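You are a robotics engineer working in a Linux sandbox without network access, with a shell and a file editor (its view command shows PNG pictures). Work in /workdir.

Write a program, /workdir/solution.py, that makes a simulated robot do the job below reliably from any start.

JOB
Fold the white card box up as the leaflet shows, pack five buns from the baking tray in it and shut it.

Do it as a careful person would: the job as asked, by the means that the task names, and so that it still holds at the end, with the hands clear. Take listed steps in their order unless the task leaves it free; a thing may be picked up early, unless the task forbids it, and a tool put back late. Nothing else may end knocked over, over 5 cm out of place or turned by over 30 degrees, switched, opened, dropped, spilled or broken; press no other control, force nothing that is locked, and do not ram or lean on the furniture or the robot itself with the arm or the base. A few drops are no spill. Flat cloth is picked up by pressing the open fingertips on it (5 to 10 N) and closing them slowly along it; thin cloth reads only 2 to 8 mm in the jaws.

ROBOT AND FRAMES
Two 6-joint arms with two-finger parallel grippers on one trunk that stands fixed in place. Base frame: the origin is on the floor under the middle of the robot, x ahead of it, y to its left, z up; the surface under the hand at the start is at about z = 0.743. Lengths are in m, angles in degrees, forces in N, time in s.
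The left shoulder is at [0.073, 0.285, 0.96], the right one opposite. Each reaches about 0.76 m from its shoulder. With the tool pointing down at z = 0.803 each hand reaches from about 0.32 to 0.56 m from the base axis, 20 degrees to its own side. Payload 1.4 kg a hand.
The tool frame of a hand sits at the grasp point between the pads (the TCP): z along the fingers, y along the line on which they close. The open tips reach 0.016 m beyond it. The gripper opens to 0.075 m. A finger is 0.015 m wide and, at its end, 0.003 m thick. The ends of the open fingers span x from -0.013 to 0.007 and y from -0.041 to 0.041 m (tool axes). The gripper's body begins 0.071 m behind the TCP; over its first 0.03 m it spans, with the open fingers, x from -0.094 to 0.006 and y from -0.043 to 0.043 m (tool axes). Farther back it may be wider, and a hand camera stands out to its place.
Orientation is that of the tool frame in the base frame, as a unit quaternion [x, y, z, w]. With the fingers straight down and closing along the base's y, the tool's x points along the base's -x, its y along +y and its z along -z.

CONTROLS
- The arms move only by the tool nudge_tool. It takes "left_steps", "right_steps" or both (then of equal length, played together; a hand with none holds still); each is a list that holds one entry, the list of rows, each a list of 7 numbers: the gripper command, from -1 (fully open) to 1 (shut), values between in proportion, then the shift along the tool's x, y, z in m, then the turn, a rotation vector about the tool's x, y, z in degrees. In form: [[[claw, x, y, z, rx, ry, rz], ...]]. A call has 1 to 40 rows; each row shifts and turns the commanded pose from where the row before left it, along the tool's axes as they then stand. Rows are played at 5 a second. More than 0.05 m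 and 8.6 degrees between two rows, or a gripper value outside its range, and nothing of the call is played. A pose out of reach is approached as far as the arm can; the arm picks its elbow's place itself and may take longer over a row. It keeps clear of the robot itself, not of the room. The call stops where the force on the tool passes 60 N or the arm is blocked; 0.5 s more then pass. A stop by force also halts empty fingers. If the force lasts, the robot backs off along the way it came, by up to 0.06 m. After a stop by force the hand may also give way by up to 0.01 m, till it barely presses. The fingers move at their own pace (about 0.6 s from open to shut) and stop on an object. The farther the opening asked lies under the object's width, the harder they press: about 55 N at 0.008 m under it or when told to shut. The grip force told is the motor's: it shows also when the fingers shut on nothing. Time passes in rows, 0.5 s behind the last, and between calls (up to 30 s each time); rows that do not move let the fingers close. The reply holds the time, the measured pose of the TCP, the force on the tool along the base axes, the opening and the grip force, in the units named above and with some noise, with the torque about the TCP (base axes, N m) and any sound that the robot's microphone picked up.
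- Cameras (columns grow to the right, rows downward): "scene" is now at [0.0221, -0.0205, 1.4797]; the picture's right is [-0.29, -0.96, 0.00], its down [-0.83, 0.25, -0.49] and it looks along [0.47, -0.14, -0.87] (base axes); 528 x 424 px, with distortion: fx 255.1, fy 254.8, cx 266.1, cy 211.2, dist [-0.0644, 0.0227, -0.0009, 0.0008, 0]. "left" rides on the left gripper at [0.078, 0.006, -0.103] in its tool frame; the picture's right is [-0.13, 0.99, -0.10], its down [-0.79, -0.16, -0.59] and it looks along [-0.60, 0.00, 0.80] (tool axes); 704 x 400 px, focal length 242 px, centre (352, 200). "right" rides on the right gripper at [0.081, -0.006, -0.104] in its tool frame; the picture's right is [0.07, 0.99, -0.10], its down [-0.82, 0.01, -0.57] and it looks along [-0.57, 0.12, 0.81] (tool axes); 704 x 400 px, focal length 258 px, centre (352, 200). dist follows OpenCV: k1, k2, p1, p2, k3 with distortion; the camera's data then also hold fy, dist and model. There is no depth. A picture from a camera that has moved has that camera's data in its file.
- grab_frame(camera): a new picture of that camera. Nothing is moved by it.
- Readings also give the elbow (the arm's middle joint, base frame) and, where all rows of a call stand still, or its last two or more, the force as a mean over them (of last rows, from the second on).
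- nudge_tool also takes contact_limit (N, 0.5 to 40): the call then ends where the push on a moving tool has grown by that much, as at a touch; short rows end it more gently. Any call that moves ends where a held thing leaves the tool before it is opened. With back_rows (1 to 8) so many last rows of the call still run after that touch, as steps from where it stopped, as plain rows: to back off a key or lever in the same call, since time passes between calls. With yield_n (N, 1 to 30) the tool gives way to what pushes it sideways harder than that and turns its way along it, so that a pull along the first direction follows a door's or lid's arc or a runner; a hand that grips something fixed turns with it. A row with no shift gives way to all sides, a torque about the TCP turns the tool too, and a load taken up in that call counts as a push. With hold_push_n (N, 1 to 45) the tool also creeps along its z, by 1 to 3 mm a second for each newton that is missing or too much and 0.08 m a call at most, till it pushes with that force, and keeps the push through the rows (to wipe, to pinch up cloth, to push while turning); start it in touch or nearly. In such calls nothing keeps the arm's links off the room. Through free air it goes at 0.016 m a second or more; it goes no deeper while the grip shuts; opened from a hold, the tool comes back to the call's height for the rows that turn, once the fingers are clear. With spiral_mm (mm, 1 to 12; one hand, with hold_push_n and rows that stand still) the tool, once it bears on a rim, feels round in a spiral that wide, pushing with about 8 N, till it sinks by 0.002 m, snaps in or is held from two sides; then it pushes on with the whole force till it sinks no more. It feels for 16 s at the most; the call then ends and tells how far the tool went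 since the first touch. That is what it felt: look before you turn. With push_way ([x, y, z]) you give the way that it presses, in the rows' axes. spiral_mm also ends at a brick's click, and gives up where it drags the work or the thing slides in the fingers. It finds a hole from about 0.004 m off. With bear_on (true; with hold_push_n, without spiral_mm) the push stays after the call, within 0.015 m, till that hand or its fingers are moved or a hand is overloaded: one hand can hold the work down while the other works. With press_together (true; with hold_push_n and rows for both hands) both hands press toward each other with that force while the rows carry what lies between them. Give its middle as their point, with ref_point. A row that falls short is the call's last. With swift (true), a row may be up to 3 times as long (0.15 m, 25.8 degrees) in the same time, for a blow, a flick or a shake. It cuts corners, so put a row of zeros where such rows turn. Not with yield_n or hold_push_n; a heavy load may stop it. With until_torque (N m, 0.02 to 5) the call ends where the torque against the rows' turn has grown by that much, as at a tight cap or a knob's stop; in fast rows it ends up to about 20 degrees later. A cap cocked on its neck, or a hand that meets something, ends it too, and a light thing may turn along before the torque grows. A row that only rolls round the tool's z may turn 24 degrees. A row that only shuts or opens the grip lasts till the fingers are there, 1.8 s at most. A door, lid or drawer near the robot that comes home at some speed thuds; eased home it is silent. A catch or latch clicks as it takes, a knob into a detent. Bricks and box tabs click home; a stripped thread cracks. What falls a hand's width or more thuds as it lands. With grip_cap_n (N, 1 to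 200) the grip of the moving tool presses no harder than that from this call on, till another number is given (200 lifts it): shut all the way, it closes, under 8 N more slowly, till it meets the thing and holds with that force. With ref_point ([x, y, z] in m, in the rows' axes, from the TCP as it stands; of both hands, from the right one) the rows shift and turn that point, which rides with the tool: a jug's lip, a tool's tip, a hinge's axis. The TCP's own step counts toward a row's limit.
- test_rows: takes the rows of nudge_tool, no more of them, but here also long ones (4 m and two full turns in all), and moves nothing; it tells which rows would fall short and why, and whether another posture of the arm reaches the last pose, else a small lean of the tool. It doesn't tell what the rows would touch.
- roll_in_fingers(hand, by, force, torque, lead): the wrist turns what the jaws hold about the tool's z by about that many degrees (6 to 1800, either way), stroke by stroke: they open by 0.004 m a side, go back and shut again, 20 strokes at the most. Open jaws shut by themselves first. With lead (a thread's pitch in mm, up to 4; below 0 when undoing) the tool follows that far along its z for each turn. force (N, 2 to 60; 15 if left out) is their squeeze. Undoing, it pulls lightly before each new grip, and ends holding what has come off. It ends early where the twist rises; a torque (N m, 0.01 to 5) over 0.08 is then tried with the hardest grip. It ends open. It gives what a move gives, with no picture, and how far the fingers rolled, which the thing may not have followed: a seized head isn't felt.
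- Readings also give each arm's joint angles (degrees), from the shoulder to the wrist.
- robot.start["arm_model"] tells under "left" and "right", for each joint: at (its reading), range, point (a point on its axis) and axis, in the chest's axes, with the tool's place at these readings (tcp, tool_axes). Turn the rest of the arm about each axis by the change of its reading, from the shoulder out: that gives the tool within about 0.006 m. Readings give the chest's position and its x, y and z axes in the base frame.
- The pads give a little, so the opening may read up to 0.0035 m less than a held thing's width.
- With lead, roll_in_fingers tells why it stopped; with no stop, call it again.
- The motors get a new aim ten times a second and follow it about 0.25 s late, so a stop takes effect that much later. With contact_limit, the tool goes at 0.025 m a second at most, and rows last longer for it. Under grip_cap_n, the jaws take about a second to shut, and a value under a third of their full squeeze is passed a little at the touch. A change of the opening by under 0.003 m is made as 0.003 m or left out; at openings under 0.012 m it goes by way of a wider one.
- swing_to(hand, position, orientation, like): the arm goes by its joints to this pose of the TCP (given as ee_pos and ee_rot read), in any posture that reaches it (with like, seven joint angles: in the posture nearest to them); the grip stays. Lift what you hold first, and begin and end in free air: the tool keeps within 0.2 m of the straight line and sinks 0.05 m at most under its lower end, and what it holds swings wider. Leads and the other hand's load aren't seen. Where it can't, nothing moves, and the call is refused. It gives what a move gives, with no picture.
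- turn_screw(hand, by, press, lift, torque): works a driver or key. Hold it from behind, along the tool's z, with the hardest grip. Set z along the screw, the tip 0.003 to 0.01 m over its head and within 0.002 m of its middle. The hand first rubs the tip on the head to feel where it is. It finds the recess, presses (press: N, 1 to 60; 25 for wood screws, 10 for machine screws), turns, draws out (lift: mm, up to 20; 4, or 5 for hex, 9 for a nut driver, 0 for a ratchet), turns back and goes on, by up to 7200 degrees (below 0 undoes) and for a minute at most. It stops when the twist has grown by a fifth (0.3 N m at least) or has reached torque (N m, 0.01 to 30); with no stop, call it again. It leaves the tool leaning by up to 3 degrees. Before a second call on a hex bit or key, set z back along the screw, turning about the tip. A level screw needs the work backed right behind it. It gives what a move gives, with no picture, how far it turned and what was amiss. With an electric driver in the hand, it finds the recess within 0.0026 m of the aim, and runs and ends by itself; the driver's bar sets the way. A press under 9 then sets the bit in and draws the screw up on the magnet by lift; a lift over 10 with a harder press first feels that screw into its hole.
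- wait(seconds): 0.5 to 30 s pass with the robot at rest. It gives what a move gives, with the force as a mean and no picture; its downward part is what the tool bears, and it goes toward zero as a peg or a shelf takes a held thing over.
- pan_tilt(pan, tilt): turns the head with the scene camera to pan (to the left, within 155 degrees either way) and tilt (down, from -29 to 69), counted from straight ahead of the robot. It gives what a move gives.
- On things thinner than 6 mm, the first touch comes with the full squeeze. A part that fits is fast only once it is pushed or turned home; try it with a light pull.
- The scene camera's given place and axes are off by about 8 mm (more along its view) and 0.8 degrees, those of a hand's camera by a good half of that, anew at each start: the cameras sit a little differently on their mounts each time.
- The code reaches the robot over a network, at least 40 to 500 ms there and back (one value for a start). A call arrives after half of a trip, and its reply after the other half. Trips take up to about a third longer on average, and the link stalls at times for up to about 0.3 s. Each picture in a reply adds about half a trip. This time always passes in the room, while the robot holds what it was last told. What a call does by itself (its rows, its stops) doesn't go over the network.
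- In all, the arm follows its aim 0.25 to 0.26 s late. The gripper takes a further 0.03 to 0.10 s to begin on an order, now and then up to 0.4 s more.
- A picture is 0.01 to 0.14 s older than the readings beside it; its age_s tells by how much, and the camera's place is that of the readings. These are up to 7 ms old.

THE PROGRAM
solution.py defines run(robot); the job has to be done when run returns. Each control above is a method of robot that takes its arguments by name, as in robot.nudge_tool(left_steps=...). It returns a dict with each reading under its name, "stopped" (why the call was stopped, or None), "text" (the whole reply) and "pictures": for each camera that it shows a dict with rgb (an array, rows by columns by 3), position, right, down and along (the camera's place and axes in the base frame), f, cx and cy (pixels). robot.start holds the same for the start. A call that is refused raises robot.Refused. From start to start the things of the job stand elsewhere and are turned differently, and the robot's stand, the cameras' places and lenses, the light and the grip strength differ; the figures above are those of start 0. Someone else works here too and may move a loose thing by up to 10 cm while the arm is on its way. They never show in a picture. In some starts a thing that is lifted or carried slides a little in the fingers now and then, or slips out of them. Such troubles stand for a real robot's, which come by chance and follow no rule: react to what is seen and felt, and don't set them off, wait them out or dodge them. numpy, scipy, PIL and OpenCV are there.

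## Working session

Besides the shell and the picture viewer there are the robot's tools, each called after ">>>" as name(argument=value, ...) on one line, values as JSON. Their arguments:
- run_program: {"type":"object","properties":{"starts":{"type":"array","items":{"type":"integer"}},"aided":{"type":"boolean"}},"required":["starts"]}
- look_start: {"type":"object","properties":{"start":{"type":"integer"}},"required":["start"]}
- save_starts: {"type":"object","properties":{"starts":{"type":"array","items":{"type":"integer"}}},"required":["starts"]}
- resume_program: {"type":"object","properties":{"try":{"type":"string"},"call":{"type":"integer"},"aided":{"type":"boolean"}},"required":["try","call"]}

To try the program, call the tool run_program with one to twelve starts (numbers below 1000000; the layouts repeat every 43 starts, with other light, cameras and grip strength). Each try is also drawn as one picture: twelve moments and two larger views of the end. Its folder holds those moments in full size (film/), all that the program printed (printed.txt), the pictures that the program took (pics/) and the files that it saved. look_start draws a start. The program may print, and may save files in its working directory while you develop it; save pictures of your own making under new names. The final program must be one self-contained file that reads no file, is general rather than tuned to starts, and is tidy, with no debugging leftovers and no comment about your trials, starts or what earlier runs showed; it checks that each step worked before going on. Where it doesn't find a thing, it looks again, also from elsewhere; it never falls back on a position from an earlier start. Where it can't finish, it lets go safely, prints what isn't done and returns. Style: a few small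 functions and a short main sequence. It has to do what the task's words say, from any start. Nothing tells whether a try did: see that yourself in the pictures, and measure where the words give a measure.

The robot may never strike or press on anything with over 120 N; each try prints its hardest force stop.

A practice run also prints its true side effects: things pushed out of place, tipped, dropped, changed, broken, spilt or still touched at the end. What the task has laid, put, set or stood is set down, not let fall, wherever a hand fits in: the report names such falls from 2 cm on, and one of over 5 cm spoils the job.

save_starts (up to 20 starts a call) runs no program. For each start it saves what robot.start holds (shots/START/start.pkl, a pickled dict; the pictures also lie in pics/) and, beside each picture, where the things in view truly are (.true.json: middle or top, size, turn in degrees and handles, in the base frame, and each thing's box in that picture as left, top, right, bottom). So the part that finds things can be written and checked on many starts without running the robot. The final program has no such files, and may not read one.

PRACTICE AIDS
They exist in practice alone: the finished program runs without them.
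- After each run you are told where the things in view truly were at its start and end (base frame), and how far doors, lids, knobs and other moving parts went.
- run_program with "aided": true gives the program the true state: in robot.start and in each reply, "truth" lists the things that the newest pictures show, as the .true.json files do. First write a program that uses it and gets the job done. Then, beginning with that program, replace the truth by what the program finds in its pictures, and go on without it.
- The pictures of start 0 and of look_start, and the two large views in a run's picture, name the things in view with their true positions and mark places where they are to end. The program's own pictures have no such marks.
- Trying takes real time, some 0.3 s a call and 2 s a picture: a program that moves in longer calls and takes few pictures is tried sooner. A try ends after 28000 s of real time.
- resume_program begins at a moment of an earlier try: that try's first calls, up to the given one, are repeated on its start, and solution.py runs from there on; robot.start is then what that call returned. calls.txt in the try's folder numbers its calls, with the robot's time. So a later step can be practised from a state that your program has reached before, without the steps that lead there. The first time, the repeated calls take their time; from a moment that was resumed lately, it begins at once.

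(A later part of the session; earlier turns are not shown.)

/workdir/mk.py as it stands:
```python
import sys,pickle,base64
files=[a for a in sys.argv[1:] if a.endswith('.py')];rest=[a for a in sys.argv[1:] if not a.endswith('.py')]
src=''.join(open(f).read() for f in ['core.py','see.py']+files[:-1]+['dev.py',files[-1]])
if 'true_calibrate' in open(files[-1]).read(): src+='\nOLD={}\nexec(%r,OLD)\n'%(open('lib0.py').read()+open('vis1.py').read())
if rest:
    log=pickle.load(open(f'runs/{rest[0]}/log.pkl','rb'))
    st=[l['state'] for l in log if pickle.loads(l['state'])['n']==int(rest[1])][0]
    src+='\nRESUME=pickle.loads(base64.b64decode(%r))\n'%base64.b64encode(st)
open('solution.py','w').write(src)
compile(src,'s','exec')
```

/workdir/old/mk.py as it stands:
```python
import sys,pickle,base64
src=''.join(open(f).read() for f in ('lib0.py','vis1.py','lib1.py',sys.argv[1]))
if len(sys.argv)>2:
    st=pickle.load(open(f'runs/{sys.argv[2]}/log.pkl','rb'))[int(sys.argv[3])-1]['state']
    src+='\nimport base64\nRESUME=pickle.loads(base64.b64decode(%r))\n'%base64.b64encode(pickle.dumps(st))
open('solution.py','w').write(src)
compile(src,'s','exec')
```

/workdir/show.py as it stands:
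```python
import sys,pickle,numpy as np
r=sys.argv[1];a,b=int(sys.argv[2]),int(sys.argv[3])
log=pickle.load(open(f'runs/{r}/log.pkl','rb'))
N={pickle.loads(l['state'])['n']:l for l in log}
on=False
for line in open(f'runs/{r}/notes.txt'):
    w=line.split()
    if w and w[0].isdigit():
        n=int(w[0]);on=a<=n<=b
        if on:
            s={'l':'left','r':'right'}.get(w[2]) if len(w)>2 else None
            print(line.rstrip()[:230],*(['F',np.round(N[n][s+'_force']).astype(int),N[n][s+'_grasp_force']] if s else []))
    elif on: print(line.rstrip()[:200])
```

```bash
cd /workdir && python3 show.py 061_start7 0 9999 | cut -c1-150
```

```text
745 998s l [  2 290  67] err [2 0 2 0 0 0] w 75.0/75 | 380 149 733 -15 Ls89 Rs89 LB82 RB82 fw90 wt83 bw22 lid-2 Lw90 Rw93 fl93 F [2 0 1] 0.0
747 998s l [  0 275  65] err [0 1 0 0 0 0] w 75.0/75 | 379 148 733 -16 bw23 F [2 1 0] 0.2
749 1000s l [ -1 261  94] err [-1  0 -1  1  1  0] w 75.0/75 | 379 146 733 -16 bw28 lid2 F [-5 -1 -1] 0.1
751 1001s l [  0 244 121] err [0 2 0 1 0 0] w 75.0/75 | 379 145 734 -16 tilt 1 bw31 lid6 F [2 1 0] 0.0
753 1002s l [ -1 222 147] err [-1  1  1  1  1  0] w 75.0/75 | 378 145 733 -16 LB84 RB84 wt82 bw41 lid4 F [ 1  0 -1] 0.0
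755 1003s l [ -1 197 167] err [-1  0  1  0  1  0] w 75.0/75 | LB86 RB86 bw49 F [ 0  0 -1] 0.1
757 1004s l [  0 170 184] err [0 1 1 0 0 0] w 75.0/75 | 379 145 733 -16 LB87 RB87 bw57 F [-2  1 -1] 0.1
759 1005s l [ -1 139 193] err [-1  2  0  1  0  0] w 75.0/75 | bw64 lid6 F [5 0 2] 0.0
761 1006s l [  1 105 193] err [ 1  1 -1  0  0  0] w 75.0/75 | LB88 RB88 bw71 lid8 F [-1  2 -1] 0.0
763 1007s l [  0  73 191] err [ 0 -1  1  0  0  0] w 75.0/75 | LB89 RB89 bw78 lid9 F [4 0 2] 0.1
765 1008s l [  0  53 186] err [0 2 0 0 0 0] w 75.0/75 | bw84 F [-3  2  0] 0.0
767 1009s l [  0  32 183] err [ 0 -1 -1  0  0  0] w 75.0/75 | LB90 RB90 bw90 F [-2  2  0] 0.1
769 1010s l [ -1  16 179] err [-1  2  0  1  0  0] w 75.0/75 | lid16 F [-1  2  1] 0.0
771 1011s l [ -1  -3 172] err [-1  1  0  1  1  0] w 75.0/75 | 378 145 733 -15 lid25 F [-2  3  1] 0.0
   TEST left hand would fall short: row 2 (row 2: the arm would meet the other arm; short by 0.006 m and 0.0 degrees; no clear posture reaches the las
```

```bash
cd /workdir && ls && wc -l core.py see.py fold.py dev.py mk.py && cat core.py
```

```text
brief.sh
cal2.pkl
core.py
crop.py
dev.py
e10.py
e11.py
e12.py
e13.py
e14.py
e15.py
e16.py
e17.py
e18.py
e19.py
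e20.py
e21.py
e22.py
e23.py
e8.py
e9.py
fold.py
fold0.py
fold1.py
fold2.py
j.py
lib0.py
mk.py
mont.py
off.py
old
ov.py
pics
runs
see.py
shots
show.py
solution.py
start0
stats.py
t1.py
t10.py
t11.py
t12.py
t13.py
t2.py
t3.py
t4.py
t5.py
t6.py
t7.py
t8.py
t9.py
top.py
v
vis0.py
vis1.py
  266 core.py
  338 see.py
  168 fold.py
  130 dev.py
   10 mk.py
  912 total
import math
import re
from contextlib import suppress

import cv2
import numpy as np
from numpy.linalg import inv, norm
from scipy.ndimage import map_coordinates
from scipy.optimize import least_squares
from scipy.spatial.transform import Rotation

# ---------------------------------------------------------------- frames (4 x 4, mm, degrees)

X, Y, Z = 0, 1, 2


def sin(angle):
    return math.sin(math.radians(angle))


def cos(angle):
    return math.cos(math.radians(angle))


def shift(x=0.0, y=0.0, z=0.0):
    frame = np.eye(4)
    frame[:3, 3] = x, y, z
    return frame


def turn(axis, angle):
    frame = np.eye(4)
    i, j = (axis + 1) % 3, (axis + 2) % 3
    c, s = cos(angle), sin(angle)
    frame[i, i], frame[i, j], frame[j, i], frame[j, j] = c, -s, s, c
    return frame


def twist(frame):
    """A frame as six numbers: its shift and its rotation vector."""
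    return np.r_[frame[:3, 3], Rotation.from_matrix(frame[:3, :3]).as_rotvec(degrees=True)]


def untwist(six):
    frame = shift(*six[:3])
    frame[:3, :3] = Rotation.from_rotvec(six[3:6], degrees=True).as_matrix()
    return frame


def carry(frame, points):
    return np.asarray(points, float) @ frame[:3, :3].T + frame[:3, 3]


# ---------------------------------------------------------------- the box

def mirrored(half):
    return half + [(-x, y) for x, y in half[::-1]]


def flipped(outline):
    return [(-x, y) for x, y in outline[::-1]]


FRONT_EAR = [(47.3, 0), (47.3, 38.5), (36.5, 59.2), (2.5, 59.2), (2.5, 0)]
BACK_EAR = [(47.3, 0), (47.3, 36.5), (36.5, 56.2), (2.5, 56.2), (2.5, 0)]
WING = [(175.3, 0), (159.3, 40.7), (51, 40.7), (23.3, 26.5), (9, 13), (5.4, 0)]
SIDE = mirrored([(93.2, 0), (93.2, 49.5)])

# Panel: parent, place of its crease on the parent (x, y, heading), outline.
# A panel's x runs along its crease, its y away from the crease, its z out of its inner face.
PANELS = {
    "base": (None, (0, 0, 0), mirrored([(91.5, -96.5), (91.5, 96.5)])),
    "left side": ("base", (-91.5, 0, 90), SIDE),
    "right side": ("base", (91.5, 0, -90), SIDE),
    "left front ear": ("left side", (-93.2, 0, 90), FRONT_EAR),
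    "right front ear": ("right side", (93.2, 0, -90), flipped(FRONT_EAR)),
    "left back ear": ("left side", (93.2, 0, -90), flipped(BACK_EAR)),
    "right back ear": ("right side", (-93.2, 0, 90), BACK_EAR),
    "front wall": ("base", (0, -96.5, 180), mirrored([(93, 0), (93, 49)])),
    "wall top": ("front wall", (0, 49, 0), mirrored([(88, 0), (88, 6.7)])),
    "inner wall": ("wall top", (0, 6.7, 0), mirrored([(88, 0), (86, 45.7), (69, 45.7), (67, 48.7), (35, 48.7), (33, 45.7)])),
    "back wall": ("base", (0, 96.5, 0), mirrored([(91, 0), (91, 49.8)])),
    "lid": ("back wall", (0, 49.8, 0), mirrored([(87, 0), (87, 182.3)])),
    "left lid wing": ("lid", (-87, 0, 90), WING),
    "right lid wing": ("lid", (87, 0, -90), flipped(WING)),
    "lid flap": ("lid", (0, 182.3, 0), mirrored([(81, 0), (70, 40.4)])),
}


class Box:
    """Where the box is (the middle of its base) and how far each crease is folded."""

    def __init__(self, pose):
        self.pose = pose
        self.angles = dict.fromkeys(PANELS, 0.0)

    def crease(self, name):
        parent, (x, y, heading), _ = PANELS[name]
        return (self.panel(parent) if parent else self.pose) @ shift(x, y) @ turn(Z, heading)

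    def panel(self, name):
        return self.crease(name) @ turn(X, self.angles[name])

    def corners(self, name):
        return carry(self.panel(name), np.pad(PANELS[name][2], ((0, 0), (0, 1))))

    def level(self, height):
        return self.pose[Z, 3] + height


def carried_by(name):
    return [name] + [other for child in PANELS if PANELS[child][0] == name for other in carried_by(child)]


def depth(name):
    return max(y for _, y in PANELS[name][2])


# ---------------------------------------------------------------- the arms

OPEN = 75
TOOL = shift(z=16) @ turn(Y, 180)  # the TCP in a hand's frame, which lies between the tips, z up the fingers
STIFFNESS = np.radians([80e3, 80e3, 80e3, 10e3, 10e3, 10e3]) * np.pi / 180
FRICTION = np.array([0.13, 0.25, 0.25, 0.2, 0.2, 0.2])  # degrees by which each joint trails its aim
UPPER_ARM, FOREARM, ELBOW_CRANK = 264.0, 252.3, 13.8
HAND = [(0, 45, 0), (0, -45, 0), (0, 62, 95), (0, -62, 95), (-100, 0, 120), (95, 0, 95)]


class Failed(Exception):
    pass


class Arm:
    def __init__(self, robot, side):
        model = robot.start["arm_model"][side]
        self.robot, self.side, self.reply = robot, side, robot.start
        self.foot = shift(*1000 * np.add(model["point"][0], robot.start["chest position"])[:2], 1000 * robot.start["chest position"][2])
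        self.limits = np.delete(model["range"], 2, axis=0)
        self.offsets = self.usual = self.lag = np.zeros(6)
        self.bracket = self.drift = np.eye(4)
        self.sent, self.width = self.reading(), self.opening()
        self.forget()

    def forget(self):
        self.queue, self.aim, self.load = [], self.pose(), np.zeros((3, 4))

    def fail(self, why):
        self.forget()
        raise Failed(f"the {self.side} arm {why}")

    def opening(self):
        return 1000 * self.reply[self.side + "_gripper_width"]

    def reading(self):
        tcp = shift(*np.multiply(1000, self.reply[self.side + "_ee_pos"]))
        tcp[:3, :3] = Rotation.from_quat(self.reply[self.side + "_ee_rot"]).as_matrix()
        return self.drift @ tcp @ inv(TOOL)

    def pose(self):
        return self.forward(self.joints(self.reading()) + self.offsets)

    def correct(self, play):
        self.offsets = self.usual + play
        self.aim, self.sent = self.pose(), self.forward(self.joints(self.reading()) + self.lag)

    def rebase(self, move):
        self.foot, self.drift, self.sent, self.aim = move @ self.foot, move @ self.drift, move @ self.sent, move @ self.aim

    def forward(self, q):
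        elbow = self.foot @ turn(Z, -q[0]) @ shift(20) @ turn(Y, q[1]) @ shift(z=UPPER_ARM)
        wrist = elbow @ turn(Y, q[2] - ELBOW_CRANK) @ shift(z=FOREARM) @ turn(Y, q[3] + ELBOW_CRANK - 180)
        return wrist @ shift(z=-74) @ turn(X, q[4] - 90) @ turn(Z, q[5]) @ shift(-44, 0, -182.7)

    def joints(self, pose):
        wrist = inv(self.foot) @ pose @ shift(44, 0, 182.7)
        swing = -math.degrees(math.atan2(wrist[Y, 3], wrist[X, 3]))
        wrist = turn(Z, swing) @ wrist
        pitch = math.atan2(wrist[X, Z], wrist[Z, Z])
        out, up = wrist[X, 3] + 74 * math.sin(pitch) - 20, wrist[Z, 3] + 74 * math.cos(pitch)
        bend = math.acos(np.clip((out ** 2 + up ** 2 - UPPER_ARM ** 2 - FOREARM ** 2) / (2 * UPPER_ARM * FOREARM), -1, 1))
        rise = math.atan2(out, up) - math.atan2(FOREARM * math.sin(bend), UPPER_ARM + FOREARM * math.cos(bend))
        q = np.degrees([rise, bend, pitch - rise - bend, -math.asin(wrist[Y, Z]), math.atan2(wrist[Y, X], wrist[Y, Y])])
        return np.r_[swing, q + [0, ELBOW_CRANK, 180 - ELBOW_CRANK, 90, 0]]

    def levers(self, q):
        """How a degree of each joint changes the hand's frame."""
        return np.array([self.forward(q + nudge) - self.forward(q - nudge) for nudge in np.eye(6) / 2])[:, :3]

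    def needed_push(self, most):
        """The force that would bring the hand to its aim against what now holds it back."""
        levers = self.levers(self.joints(self.aim))[..., 3]
        push = self.load[:, 3] + np.linalg.solve(levers.T / STIFFNESS @ levers + np.eye(3), (self.aim - self.pose())[:3, 3])
        return push / max(1, norm(push) / most)

    def ease(self, poses):
        """Degrees by which the joints stay clear of their ends, and of a stretched elbow, over these poses."""
        q = np.array([self.joints(pose) - self.offsets for pose in poses])
        return min((q - self.limits[:, 0]).min(), (self.limits[:, 1] - q).min(), (q[:, 2].min() - 35) / 2)

    def handiest(self, poses, ways):
        """The first of these turns of the hand in which it takes all the poses with ease."""
        return max(ways, key=lambda way: min(8, self.ease([pose @ way for pose in poses])))

    def room(self, pose):
        """How far the hand keeps from the robot's body, in mm."""
        parts = carry(inv(self.drift) @ pose, HAND)
        return np.maximum(parts[:, X] - 170, parts[:, Z] - 890).min()

    def command(self, q, load):
        """Where to aim the soft joints so that they overcome their friction and exert a load.
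        Where that aim would lie in the robot's body, the push is slanted a little outward."""
        levers = self.levers(q)
        for slant in np.linspace(0, 0.2, 11):
            beyond = np.tensordot(levers, load - np.outer([slant, 0, 0], load[Z])) / STIFFNESS
            pose = self.forward(q - self.offsets + self.lag + beyond / max(1, norm(beyond @ levers[..., 3]) / 165))
            if self.room(pose) > 0:
                break
        return pose

    def to(self, pose=None, width=None, push=(0, 0, 0), at=(0, 0, 0), step=30, rows=1):
        """Queue a straight move, at whose end the hand exerts the force `push` at its point `at`."""
        start, before = self.aim, self.load
        self.aim, self.load = start if pose is None else pose, np.outer(push, [*at, 1])
        self.width = self.width if width is None else width
        way = twist(inv(start) @ self.aim)
        rows = math.ceil(max(rows, norm(way[:3]) / step, norm(way[3:]) / 8, norm(push - before[:, 3]) / 7))
        q = self.joints(start)
        for part in np.arange(1, rows + 1) / rows:
            goal = start @ untwist(way * part)
            if self.ease([goal]) < -3:
                self.fail("can't reach its work")
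            self.lag, q = np.clip(self.lag + self.joints(goal) - q, -FRICTION, FRICTION), self.joints(goal)
            self.queue.append((self.command(q, before + part * (self.load - before)), self.width))
        return self

    def travel(self, pose, level, width=OPEN):
        """Queue a move to a pose by way of the height `level`."""
        if self.aim[Z, 3] < level:
            self.to(shift(z=level - self.aim[Z, 3]) @ self.aim)
        here, there = self.joints(self.aim), self.joints(shift(z=max(0, level - pose[Z, 3])) @ pose)
        for q in np.linspace(here, there, 2 + int(max(norm(there - here) / 8, norm((pose - self.aim)[:2, 3]) / 45)))[1:]:
            self.to(self.forward(q), width, step=48)
        return self.to(pose)

    def go(self, grip=200):
        """Play what is queued, squeezing with at most `grip` N."""
        while self.queue:
            rows, sent = [], self.sent
            while len(rows) < min(40, len(self.queue)):
                pose, width = self.queue[len(rows)]
                way = twist(inv(sent @ TOOL) @ pose @ TOOL)
                parts = math.ceil(max(1, norm(way[:3]) / 49, norm(way[3:]) / 8.5))
                sent = sent @ TOOL @ untwist(way / parts) @ inv(TOOL)
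                if parts > 1:
                    self.queue.insert(len(rows), (sent, width))
                rows.append(np.r_[np.clip(1 - 2 * width / OPEN, -1, 1), way[:3] / parts / 1000, way[3:] / parts].tolist())
            if self.side + " hand would fall short" in self.robot.test_rows(**{self.side + "_steps": [rows]}):
                self.fail("has no room for its work")
            self.reply, self.sent = self.robot.nudge_tool(**{self.side + "_steps": [rows]}, grip_cap_n=grip), sent
            if self.reply["stopped"]:
                self.other.reply = self.reply
                self.sent, self.other.sent = self.reading(), self.other.reading()
                if "left the tool" not in self.reply["stopped"]:
                    self.fail("was stopped on its way")
                rows = rows[:int(re.search(r"row (\d+)", self.reply["stopped"])[1])]
            del self.queue[:len(rows)]
```

```bash
cd /workdir && cat see.py
```

```text
# ---------------------------------------------------------------- seeing

FINGER = [(x, y, z) for z, xs, ys in ((-3, (-9, 8), (35, 43)), (35, (-9, 36), (35, 56)), (90, (-14, 80), (35, 76))) for x in xs for y in ys]
GRIPPER = [FINGER, np.multiply(FINGER, [1, -1, 1]), [(x, y, z) for x in (-14, 95) for y in (-76, 76) for z in (80, 125)]]
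TABLE = 742
PLAY = (0.15, 0.2, 0.25, 0.4, 0.5, 0.3)  # degrees by which the joints' offsets change from pose to pose
SLACK = np.array([0.5, 0.4, 0.6, 3, 3, 3])  # and how large they may be
SLOTS = [[(x, -92.4), (x + 35.5, -92.4), (x + 35.5, -88.3), (x, -88.3)] for x in (-68.5, 33)]


def unit(vectors):
    return vectors / (norm(vectors, axis=-1, keepdims=True) + 1e-9)


def pick(image, pixels):
    return cv2.remap(image, np.float32(pixels), None, cv2.INTER_LINEAR)


def marks_on(name):
    """Points on a panel's edges as rows of x, y, the edge's direction, and whether it is a crease."""
    hinges = [(x, y, -sin(heading), cos(heading)) for parent, (x, y, heading), _ in PANELS.values() if parent == name]
    rows = []
    for loop in [PANELS[name][2]] + ([slot[::-1] for slot in SLOTS] if name == "base" else []):
        for a, b in zip(np.array(loop, float), np.roll(loop, -1, axis=0)):
            way = (b - a) / norm(b - a)
            for point in a + np.arange(3, norm(b - a) - 2, 4)[:, None] * way:
                if all(abs((point[0] - x) * dx + (point[1] - y) * dy) > 0.01 for x, y, dx, dy in hinges):
                    rows.append([*point, *way, name != "base" and point[1] == 0])
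    return np.array(rows)


MARKS = {name: marks_on(name) for name in PANELS}


def edges_of(box, eye, names=PANELS):
    """The marks on the faces that look at the eye: places, directions (card on the left), and crease flags."""
    parts = []
    for name in names:
        frame, marks = box.panel(name), MARKS[name]
        face = np.sign(frame[:3, Z] @ (eye - frame[:3, 3]))
        parts.append(np.c_[frame[:3, 3] + marks[:, :2] @ frame[:3, :2].T + 1.5 * face * frame[:3, Z],
                           face * marks[:, 2:4] @ frame[:3, :2].T, marks[:, 4] * (1 if abs(box.angles[name]) < 12 and name not in ("wall top", "inner wall") else 2)])
    parts = np.concatenate(parts)
    return parts[:, :3], parts[:, 3:6], parts[:, 6]


def first_hit(box, eye, points):
    """How far behind (+) or before (-) each point its line of sight first meets the box, in mm."""
    nearest = np.full(len(points), np.inf)
    for name, (_, _, outline) in PANELS.items():
        to_panel = inv(box.panel(name))
        start, rays = carry(to_panel, eye), (points - eye) @ to_panel[:3, :3].T
        part = (1.5 * np.sign(start[Z]) - start[Z]) / (rays[:, Z] + 1e-9)
        hull = cv2.convexHull(np.float32(outline))[:, 0]
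        normals = (np.roll(hull, -1, axis=0) - hull) @ [[0, -1], [1, 0]]
        within = ((start + part[:, None] * rays)[:, :2] @ normals.T < (hull * normals).sum(1)).all(1) & (part > 0)
        nearest[within] = np.minimum(nearest, part)[within]
    return (nearest - 1) * norm(points - eye, axis=1)


class View:
    def __init__(self, picture, arm=None):
        self.arm, self.rgb, self.play = arm, np.asarray(picture["rgb"]), np.zeros(6)
        self.soft = cv2.GaussianBlur(np.float32(self.rgb), (0, 0), 0.9) + 15
        self.hazy = cv2.GaussianBlur(self.soft.mean(2), (0, 0), 1.4)
        self.lens = np.array([[picture["f"], 0, picture["cx"] - 0.5], [0, picture.get("fy", picture["f"]), picture["cy"] - 0.5], [0, 0, 1]])
        self.dist = np.array(picture.get("dist", [0] * 5), float)
        self.mount = shift(*np.multiply(1000, picture["position"]))
        self.mount[:3, :3] = Rotation.from_matrix(np.transpose([picture[axis] for axis in ("right", "down", "along")])).as_matrix()
        self.clear = np.ones(self.rgb.shape[:2], np.float32)
        if arm:
            self.mount, self.q = arm.bracket @ inv(arm.reading()) @ arm.drift @ self.mount, arm.joints(arm.reading())
            for part in GRIPPER:
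                cv2.fillConvexPoly(self.clear, cv2.convexHull(np.int32(self.pixels(part, self.mount))), 0)

    def camera(self):
        return self.arm.forward(self.q + self.arm.usual + self.play) @ self.mount if self.arm else self.mount

    def pixels(self, points, camera=None):
        seen = carry(inv(self.camera() if camera is None else camera), points)
        x, y = np.clip(seen[:, :2] / np.maximum(seen[:, 2:], 1), -4, 4).T
        (k1, k2, p1, p2, k3), r2 = self.dist, x * x + y * y
        gain = 1 + r2 * (k1 + r2 * (k2 + r2 * k3)) + 2 * p1 * y + 2 * p2 * x
        return np.c_[x * gain + p2 * r2, y * gain + p1 * r2, np.ones(len(x))] @ self.lens[:2].T

    def on_level(self, pixels, z):
        camera = self.camera()
        flat = cv2.undistortPoints(np.float64(pixels).reshape(-1, 1, 2), self.lens, self.dist)[:, 0]
        rays = np.c_[flat, np.ones(len(flat))] @ camera[:3, :3].T
        return camera[:3, 3] + rays * (z - camera[Z, 3]) / rays[:, 2:]

    def marks(self, box, names=PANELS, camera=None):
        """Each mark's pixel, outward direction, kind (0 edge on card, 1 crease, 2 none, 3 outline), and whether it is in sight."""
        camera = self.camera() if camera is None else camera
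        eye = camera[:3, 3]
        points, ways, kinds = edges_of(box, eye, names)
        pixels = self.pixels(points, camera)
        across = unit((self.pixels(points + ways, camera) - pixels) @ [[0, 1], [-1, 0]])
        kinds[(kinds == 0) & np.isinf(first_hit(box, eye, points + 6 * unit(np.cross(ways, eye - points))))] = 3
        return pixels, across, np.int32(kinds), (first_hit(box, eye, points) > -4) & (kinds != 2) & (pick(self.clear, pixels[None])[0] > 0.99)

    def cardness(self, box):
        """How near each pixel comes to the colour that the box has in this picture."""
        spots = np.concatenate([carry(box.panel(name), np.pad(0.6 * marks[:, :2] + 0.4 * marks[:, :2].mean(0), ((0, 0), (0, 1)))) for name, marks in MARKS.items()])
        spots = self.pixels(spots)[None]
        colours = np.r_[pick(self.soft, spots)[pick(self.clear, spots) > 0.99], [[200, 200, 200]]]
        shade = np.log(self.soft / np.float32(np.median(colours[colours.min(1) >= np.median(colours.min(1))], axis=0)))
        dimming = shade.mean(2)
        return np.exp(-16 * ((shade - dimming[..., None]) ** 2).sum(2)) * np.clip(5 * (dimming + 1.1), 0, 1)

    def profiles(self, box, steps, names=PANELS):
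        """Across each mark in sight, how much the picture looks like that edge at each step (pixels)."""
        pixels, across, kinds, in_sight = self.marks(box, names)
        sample = lambda image, off: pick(image, pixels[:, None] + across[:, None] * (steps + off)[:, None])
        grooved, outermost = kinds[:, None] == 1, kinds[:, None] == 3
        strength = np.where(grooved, sample(self.hazy, 5) + sample(self.hazy, -5) - 2 * sample(self.hazy, 0), norm(sample(self.soft, 1) - sample(self.soft, -1), axis=-1))
        peaks = (strength > np.roll(strength, 1, axis=1)) & (strength >= np.roll(strength, -1, axis=1)) & (abs(steps) < steps[-1])
        peaks &= in_sight[:, None] & (sample(self.clear, -4) * sample(self.clear, 4) > 0.99)
        likely = np.where(grooved, sample(self.card, 0), sample(self.card, -3) * (1 - 0.7 * outermost * sample(self.card, 3)))
        return pixels, across, in_sight, peaks * likely * strength / (sample(self.hazy, 0) + 1)


def slopes_of(view, box, place, state, names):
    """How each mark's pixel moves with each number of the state."""
    eye, moves = view.camera()[:3, 3], []
    for nudge in np.eye(len(state) + 1)[:, :-1]:
        place(state + 0.01 * nudge)
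        moves.append(view.pixels(edges_of(box, eye, names)[0]))
    return 100 * (np.array(moves[:-1]) - moves[-1])


def fit_roughly(view, box, place, state, names):
    """Search widely for the state that has card inside the box's outline and none outside."""
    dice, spread = np.random.default_rng(0), 2.0
    for blur in (14, 10, 7, 5, 4, 3):
        place(state)
        pixels, across, kinds, in_sight = view.marks(box, names)
        used = np.flatnonzero(in_sight & (kinds == 3))[::2]
        if len(used) < 10:
            break
        tries = spread * dice.normal(size=(3000, len(state))) * dice.random((3000, 1)) ** 0.5
        spots = pixels[used] + np.tensordot(tries, slopes_of(view, box, place, state, names)[:, used], 1)
        card, reach = cv2.GaussianBlur(view.card, (0, 0), blur / 1.5), blur * across[used]
        scores = ((pick(card, spots - reach) - pick(card, spots + reach)) * pick(view.clear, spots + reach)).sum(1) - 0.3 * ((state + tries) ** 2).sum(1)
        state, spread = state + tries[scores.argmax()], 0.65 * spread
    return state


def fit(views, box, place, state, names):
    """Refine the state till the box's edges lie on those in the views. Returns the share of them that were found."""
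    for slack in (0.5, 0.3, 0.15, 0.05, 0, 0):
        rows, errors, count, steps = [], [], 0, np.linspace(-1, 1, 61) * (4 + 30 * slack)
        for view in views:
            place(state)
            _, across, in_sight, likeness = view.profiles(box, steps, names)
            slopes = (slopes_of(view, box, place, state, names) * across).sum(2).T
            likeness = likeness * np.exp(-(steps / (2 * slack * norm(slopes, axis=1, keepdims=True) + 3)) ** 4)
            found = likeness.max(1) > 0.07 + 0.15 * slack
            rows.append(slopes[found])
            errors.append(steps[likeness.argmax(1)][found])
            count += in_sight.sum()
        rows, errors, change = np.concatenate(rows), np.concatenate(errors), 0 * state
        for scale in np.geomspace(1 + 15 * slack, 0.7 + 3 * slack, 8):
            weights = 0.25 / (scale ** 2 + (errors - rows @ change) ** 2)
            change = np.linalg.solve(rows.T * weights @ rows + np.eye(len(state)), rows.T * weights @ errors - state)
        state = state + change
    place(state)
    return (abs(errors - rows @ change) < 1.5).sum() / max(count, 60)


def true_up_bracket(arm, views):
    """Shift the hand camera so that the open fingertips lie where it sees them, dark in all the views."""
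    tips, view, seen = np.array([[-5.2, -39, 0], [-5.2, 39, 0]]), views[0], []
    brightest = np.max([view.rgb for view in views], axis=(0, 3))
    for tip, behind in zip(view.pixels(tips, view.mount), view.pixels(tips + [3, 0, 10], view.mount)):
        ahead = (tip - behind) / norm(tip - behind)
        patch = cv2.resize(cv2.getRectSubPix(brightest, (71, 71), tuple(tip)), None, fx=4, fy=4, interpolation=cv2.INTER_CUBIC)
        dark = np.uint8(patch < np.percentile(patch, [8, 55]).mean())
        blobs = cv2.connectedComponents(cv2.morphologyEx(dark, cv2.MORPH_OPEN, cv2.getStructuringElement(cv2.MORPH_ELLIPSE, (15, 15))))[1]
        finger = (np.argwhere(blobs == 1 + np.bincount(blobs[-1], minlength=2)[1:].argmax())[:, ::-1] + 0.5) / 4 - 35.5 + tip
        reach = finger @ ahead
        end = finger[reach > reach.max() - 2].mean(0)
        seen.append(end + ahead * (reach.max() - end @ ahead))
    move = shift(*least_squares(lambda by: (view.pixels(tips, shift(*by) @ view.mount) - seen).ravel(), np.zeros(3)).x)
    arm.bracket = move @ arm.bracket
    for view in views:
        view.mount = move @ view.mount


def glance(arm):
    arm.view = View(arm.robot.grab_frame(camera=arm.side)["pictures"][arm.side], arm)
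    return arm.view


def views_from(arm, spots):
    """A view from each of the spots for which the arm has room."""
    for spot in spots:
        with suppress(Failed):
            arm.travel(spot, spot[Z, 3]).to().go()
            yield glance(arm)


def match(views, box, moved, rise=0, slack=(0,) * 6, loose=(), names=PANELS):
    """Fit the box's pose, the angles of the loose creases and the arm's joint offsets to the views.
    `moved`, `rise` and `slack` tell how far off the box's place, its height and the offsets may be."""
    arm, pose, angles = views[0].arm, box.pose, dict(box.angles)
    usual, plays = arm.usual if arm else 0, np.concatenate([view.play / PLAY for view in views])
    doubt = np.r_[moved, moved, rise, min(moved / 3, 3), slack, PLAY * len(views), [4] * len(loose)]

    def place(state):
        numbers = state * doubt
        box.pose = pose @ shift(*numbers[:3]) @ turn(Z, numbers[3])
        box.angles.update({name: angles[name] + more for name, more in zip(loose, numbers[10 + len(plays):])})
        if arm:
            arm.usual = usual + numbers[4:10]
            for view, play in zip(views, numbers[10:10 + len(plays)].reshape(-1, 6)):
                view.play = play

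    state = np.r_[np.zeros(10), plays, np.zeros(len(loose))]
    for view in views:
        view.card = view.cardness(box)
    if moved > 3 and len(views) == 1:
        state = fit_roughly(views[0], box, place, state, names)
    return fit(views, box, place, state, names)


def support(view, box, name, angle):
    box.angles[name] = angle
    _, _, in_sight, likeness = view.profiles(box, np.linspace(-3, 3, 13), carried_by(name))
    return (np.minimum(likeness.max(1), 0.2) - 0.06)[in_sight].sum()


def read_box(view, box, loose=(), moved=6):
    steady = [name for name in PANELS if not any(name in carried_by(other) for other in loose)]
    match([view], box, moved, names=steady)
    for name in loose:
        box.angles[name] = max(range(-36 if "ear" in name else -3, 125, 3), key=lambda angle: support(view, box, name, angle))
    return match([view], box, 2, loose=loose)


def viewpoints(arm, box, loose):
    """Poses near the hand's own from which it sees the box, and how the loose creases stand; the best first."""
    def worth(pose):
        camera = pose @ arm.view.mount
        pixels, across, kinds, in_sight = arm.view.marks(box, camera=camera)
        ways = edges_of(box, camera[:3, 3])[1][in_sight & (kinds == 3), :2]
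        worth = math.log(1 + np.linalg.eigvalsh(ways.T @ ways)[0]) - norm((pose - arm.aim)[:3, 3]) / 250
        for name in loose:
            box.angles[name] += 8
            moves = ((arm.view.pixels(edges_of(box, camera[:3, 3])[0], camera) - pixels) * across).sum(1)
            box.angles[name] -= 8
            worth += math.log(1 + (np.minimum(moves ** 2, 36) * np.where(kinds == 3, 1, 0.3))[in_sight].sum())
        return worth

    raised = shift(z=max(0, box.level(95) - arm.aim[Z, 3])) @ arm.aim
    poses = [shift(x, y) @ raised for x in (-120, -60, 0, 60) for y in (-140, -70, 0, 70, 140)]
    return sorted((pose for pose in poses if arm.ease([pose]) > 3 and 240 < pose[X, 3] < max(500, raised[X, 3] + 1)), key=worth, reverse=True)


def look(arm, box, loose=()):
    """Bring the box's pose and the angles of the loose creases up to date, from as many places as it takes."""
    pose, angles = box.pose, box.angles
    for moved, view in zip((8, 20, 45, 45), views_from(arm, viewpoints(arm, box, loose))):
        box.pose, box.angles = pose, dict(angles)
        share = read_box(view, box, loose, moved)
        if share > 0.5:
            arm.correct(view.play / 2)
            return share
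    raise Failed("the box is not to be seen")


def approach(arm, box, pose, level=80, width=OPEN):
    """Go to a pose close to the work, and take out what is left of the errors from there."""
    arm.travel(pose, box.level(level), width).to().go()
    before = box.pose
    share = read_box(glance(arm), box)
    if share > 0.45:
        arm.correct(arm.view.play)
    else:
        box.pose = before
    return share


def from_above(view, z, pitch=4):
    """The picture laid onto a level, and the place of each of its pixels."""
    places = np.stack(np.meshgrid(np.arange(0, 900, pitch), np.arange(-640, 880, pitch), [z], indexing="ij"), -1)[:, :, 0]
    pixels = np.float32(view.pixels(places.reshape(-1, 3))).reshape(*places.shape[:2], 2)
    return cv2.remap(view.rgb, pixels, None, cv2.INTER_LINEAR), places


def find_blank(view):
    image, places = from_above(view, TABLE)
    white = np.minimum(np.float32(image.min(2)) / (image.max(2) + np.float32(40)), 0.62)
    guesses = []
    for heading in range(-60, 61, 3):
        blank, shape = Box(turn(Z, heading)), np.zeros((201, 201), np.float32)
        for name in PANELS:
            cv2.fillPoly(shape, [np.int32(blank.corners(name)[:, 1::-1] / 4 + 100.5)], 1)
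        rim = cv2.dilate(shape, np.ones((9, 9))) - shape
        scores = cv2.filter2D(white, -1, shape / shape.sum() - rim / rim.sum())
        guesses.append((scores.max(), heading, *places[np.unravel_index(scores.argmax(), scores.shape)]))
    _, heading, *place = max(guesses)
    box = Box(shift(*place) @ turn(Z, heading))
    return box, match([view], box, 3, 3)


def calibrate(arm, box, spots):
    """Learn the arm's joint offsets, and the box's pose by that arm, from several views."""
    views = []
    for spot in spots:
        arm.travel(box.pose @ spot, box.level(110)).to().go()
        views.append(glance(arm))
    true_up_bracket(arm, views)
    for count, view in enumerate(views, 1):
        match([view], box, 20 / count, 8 / count, SLACK / count)
        share = match(views[:count], box, 15, 6, SLACK)
    arm.correct(0)
    return share


def survey(robot, left):
    robot.pan_tilt(pan=12, tilt=58)
    box, share = find_blank(View(robot.grab_frame(camera="scene")["pictures"]["scene"]))
    G["box"] = box
    calibrate(left, box, [shift(0, 70, 110) @ turn(Z, -90), shift(40, 20, 120) @ turn(Y, -20) @ turn(Z, 70), shift(-70, 120, 130) @ turn(Y, 15)])
    move = shift(*(left.reading() - left.pose())[:3, 3])
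    left.rebase(move)
    box.pose = move @ box.pose
    return box


def bring_in(arm, box, spots):
    known = box.pose
    calibrate(arm, box, spots)
    arm.rebase(known @ inv(box.pose))
    box.pose = known
```

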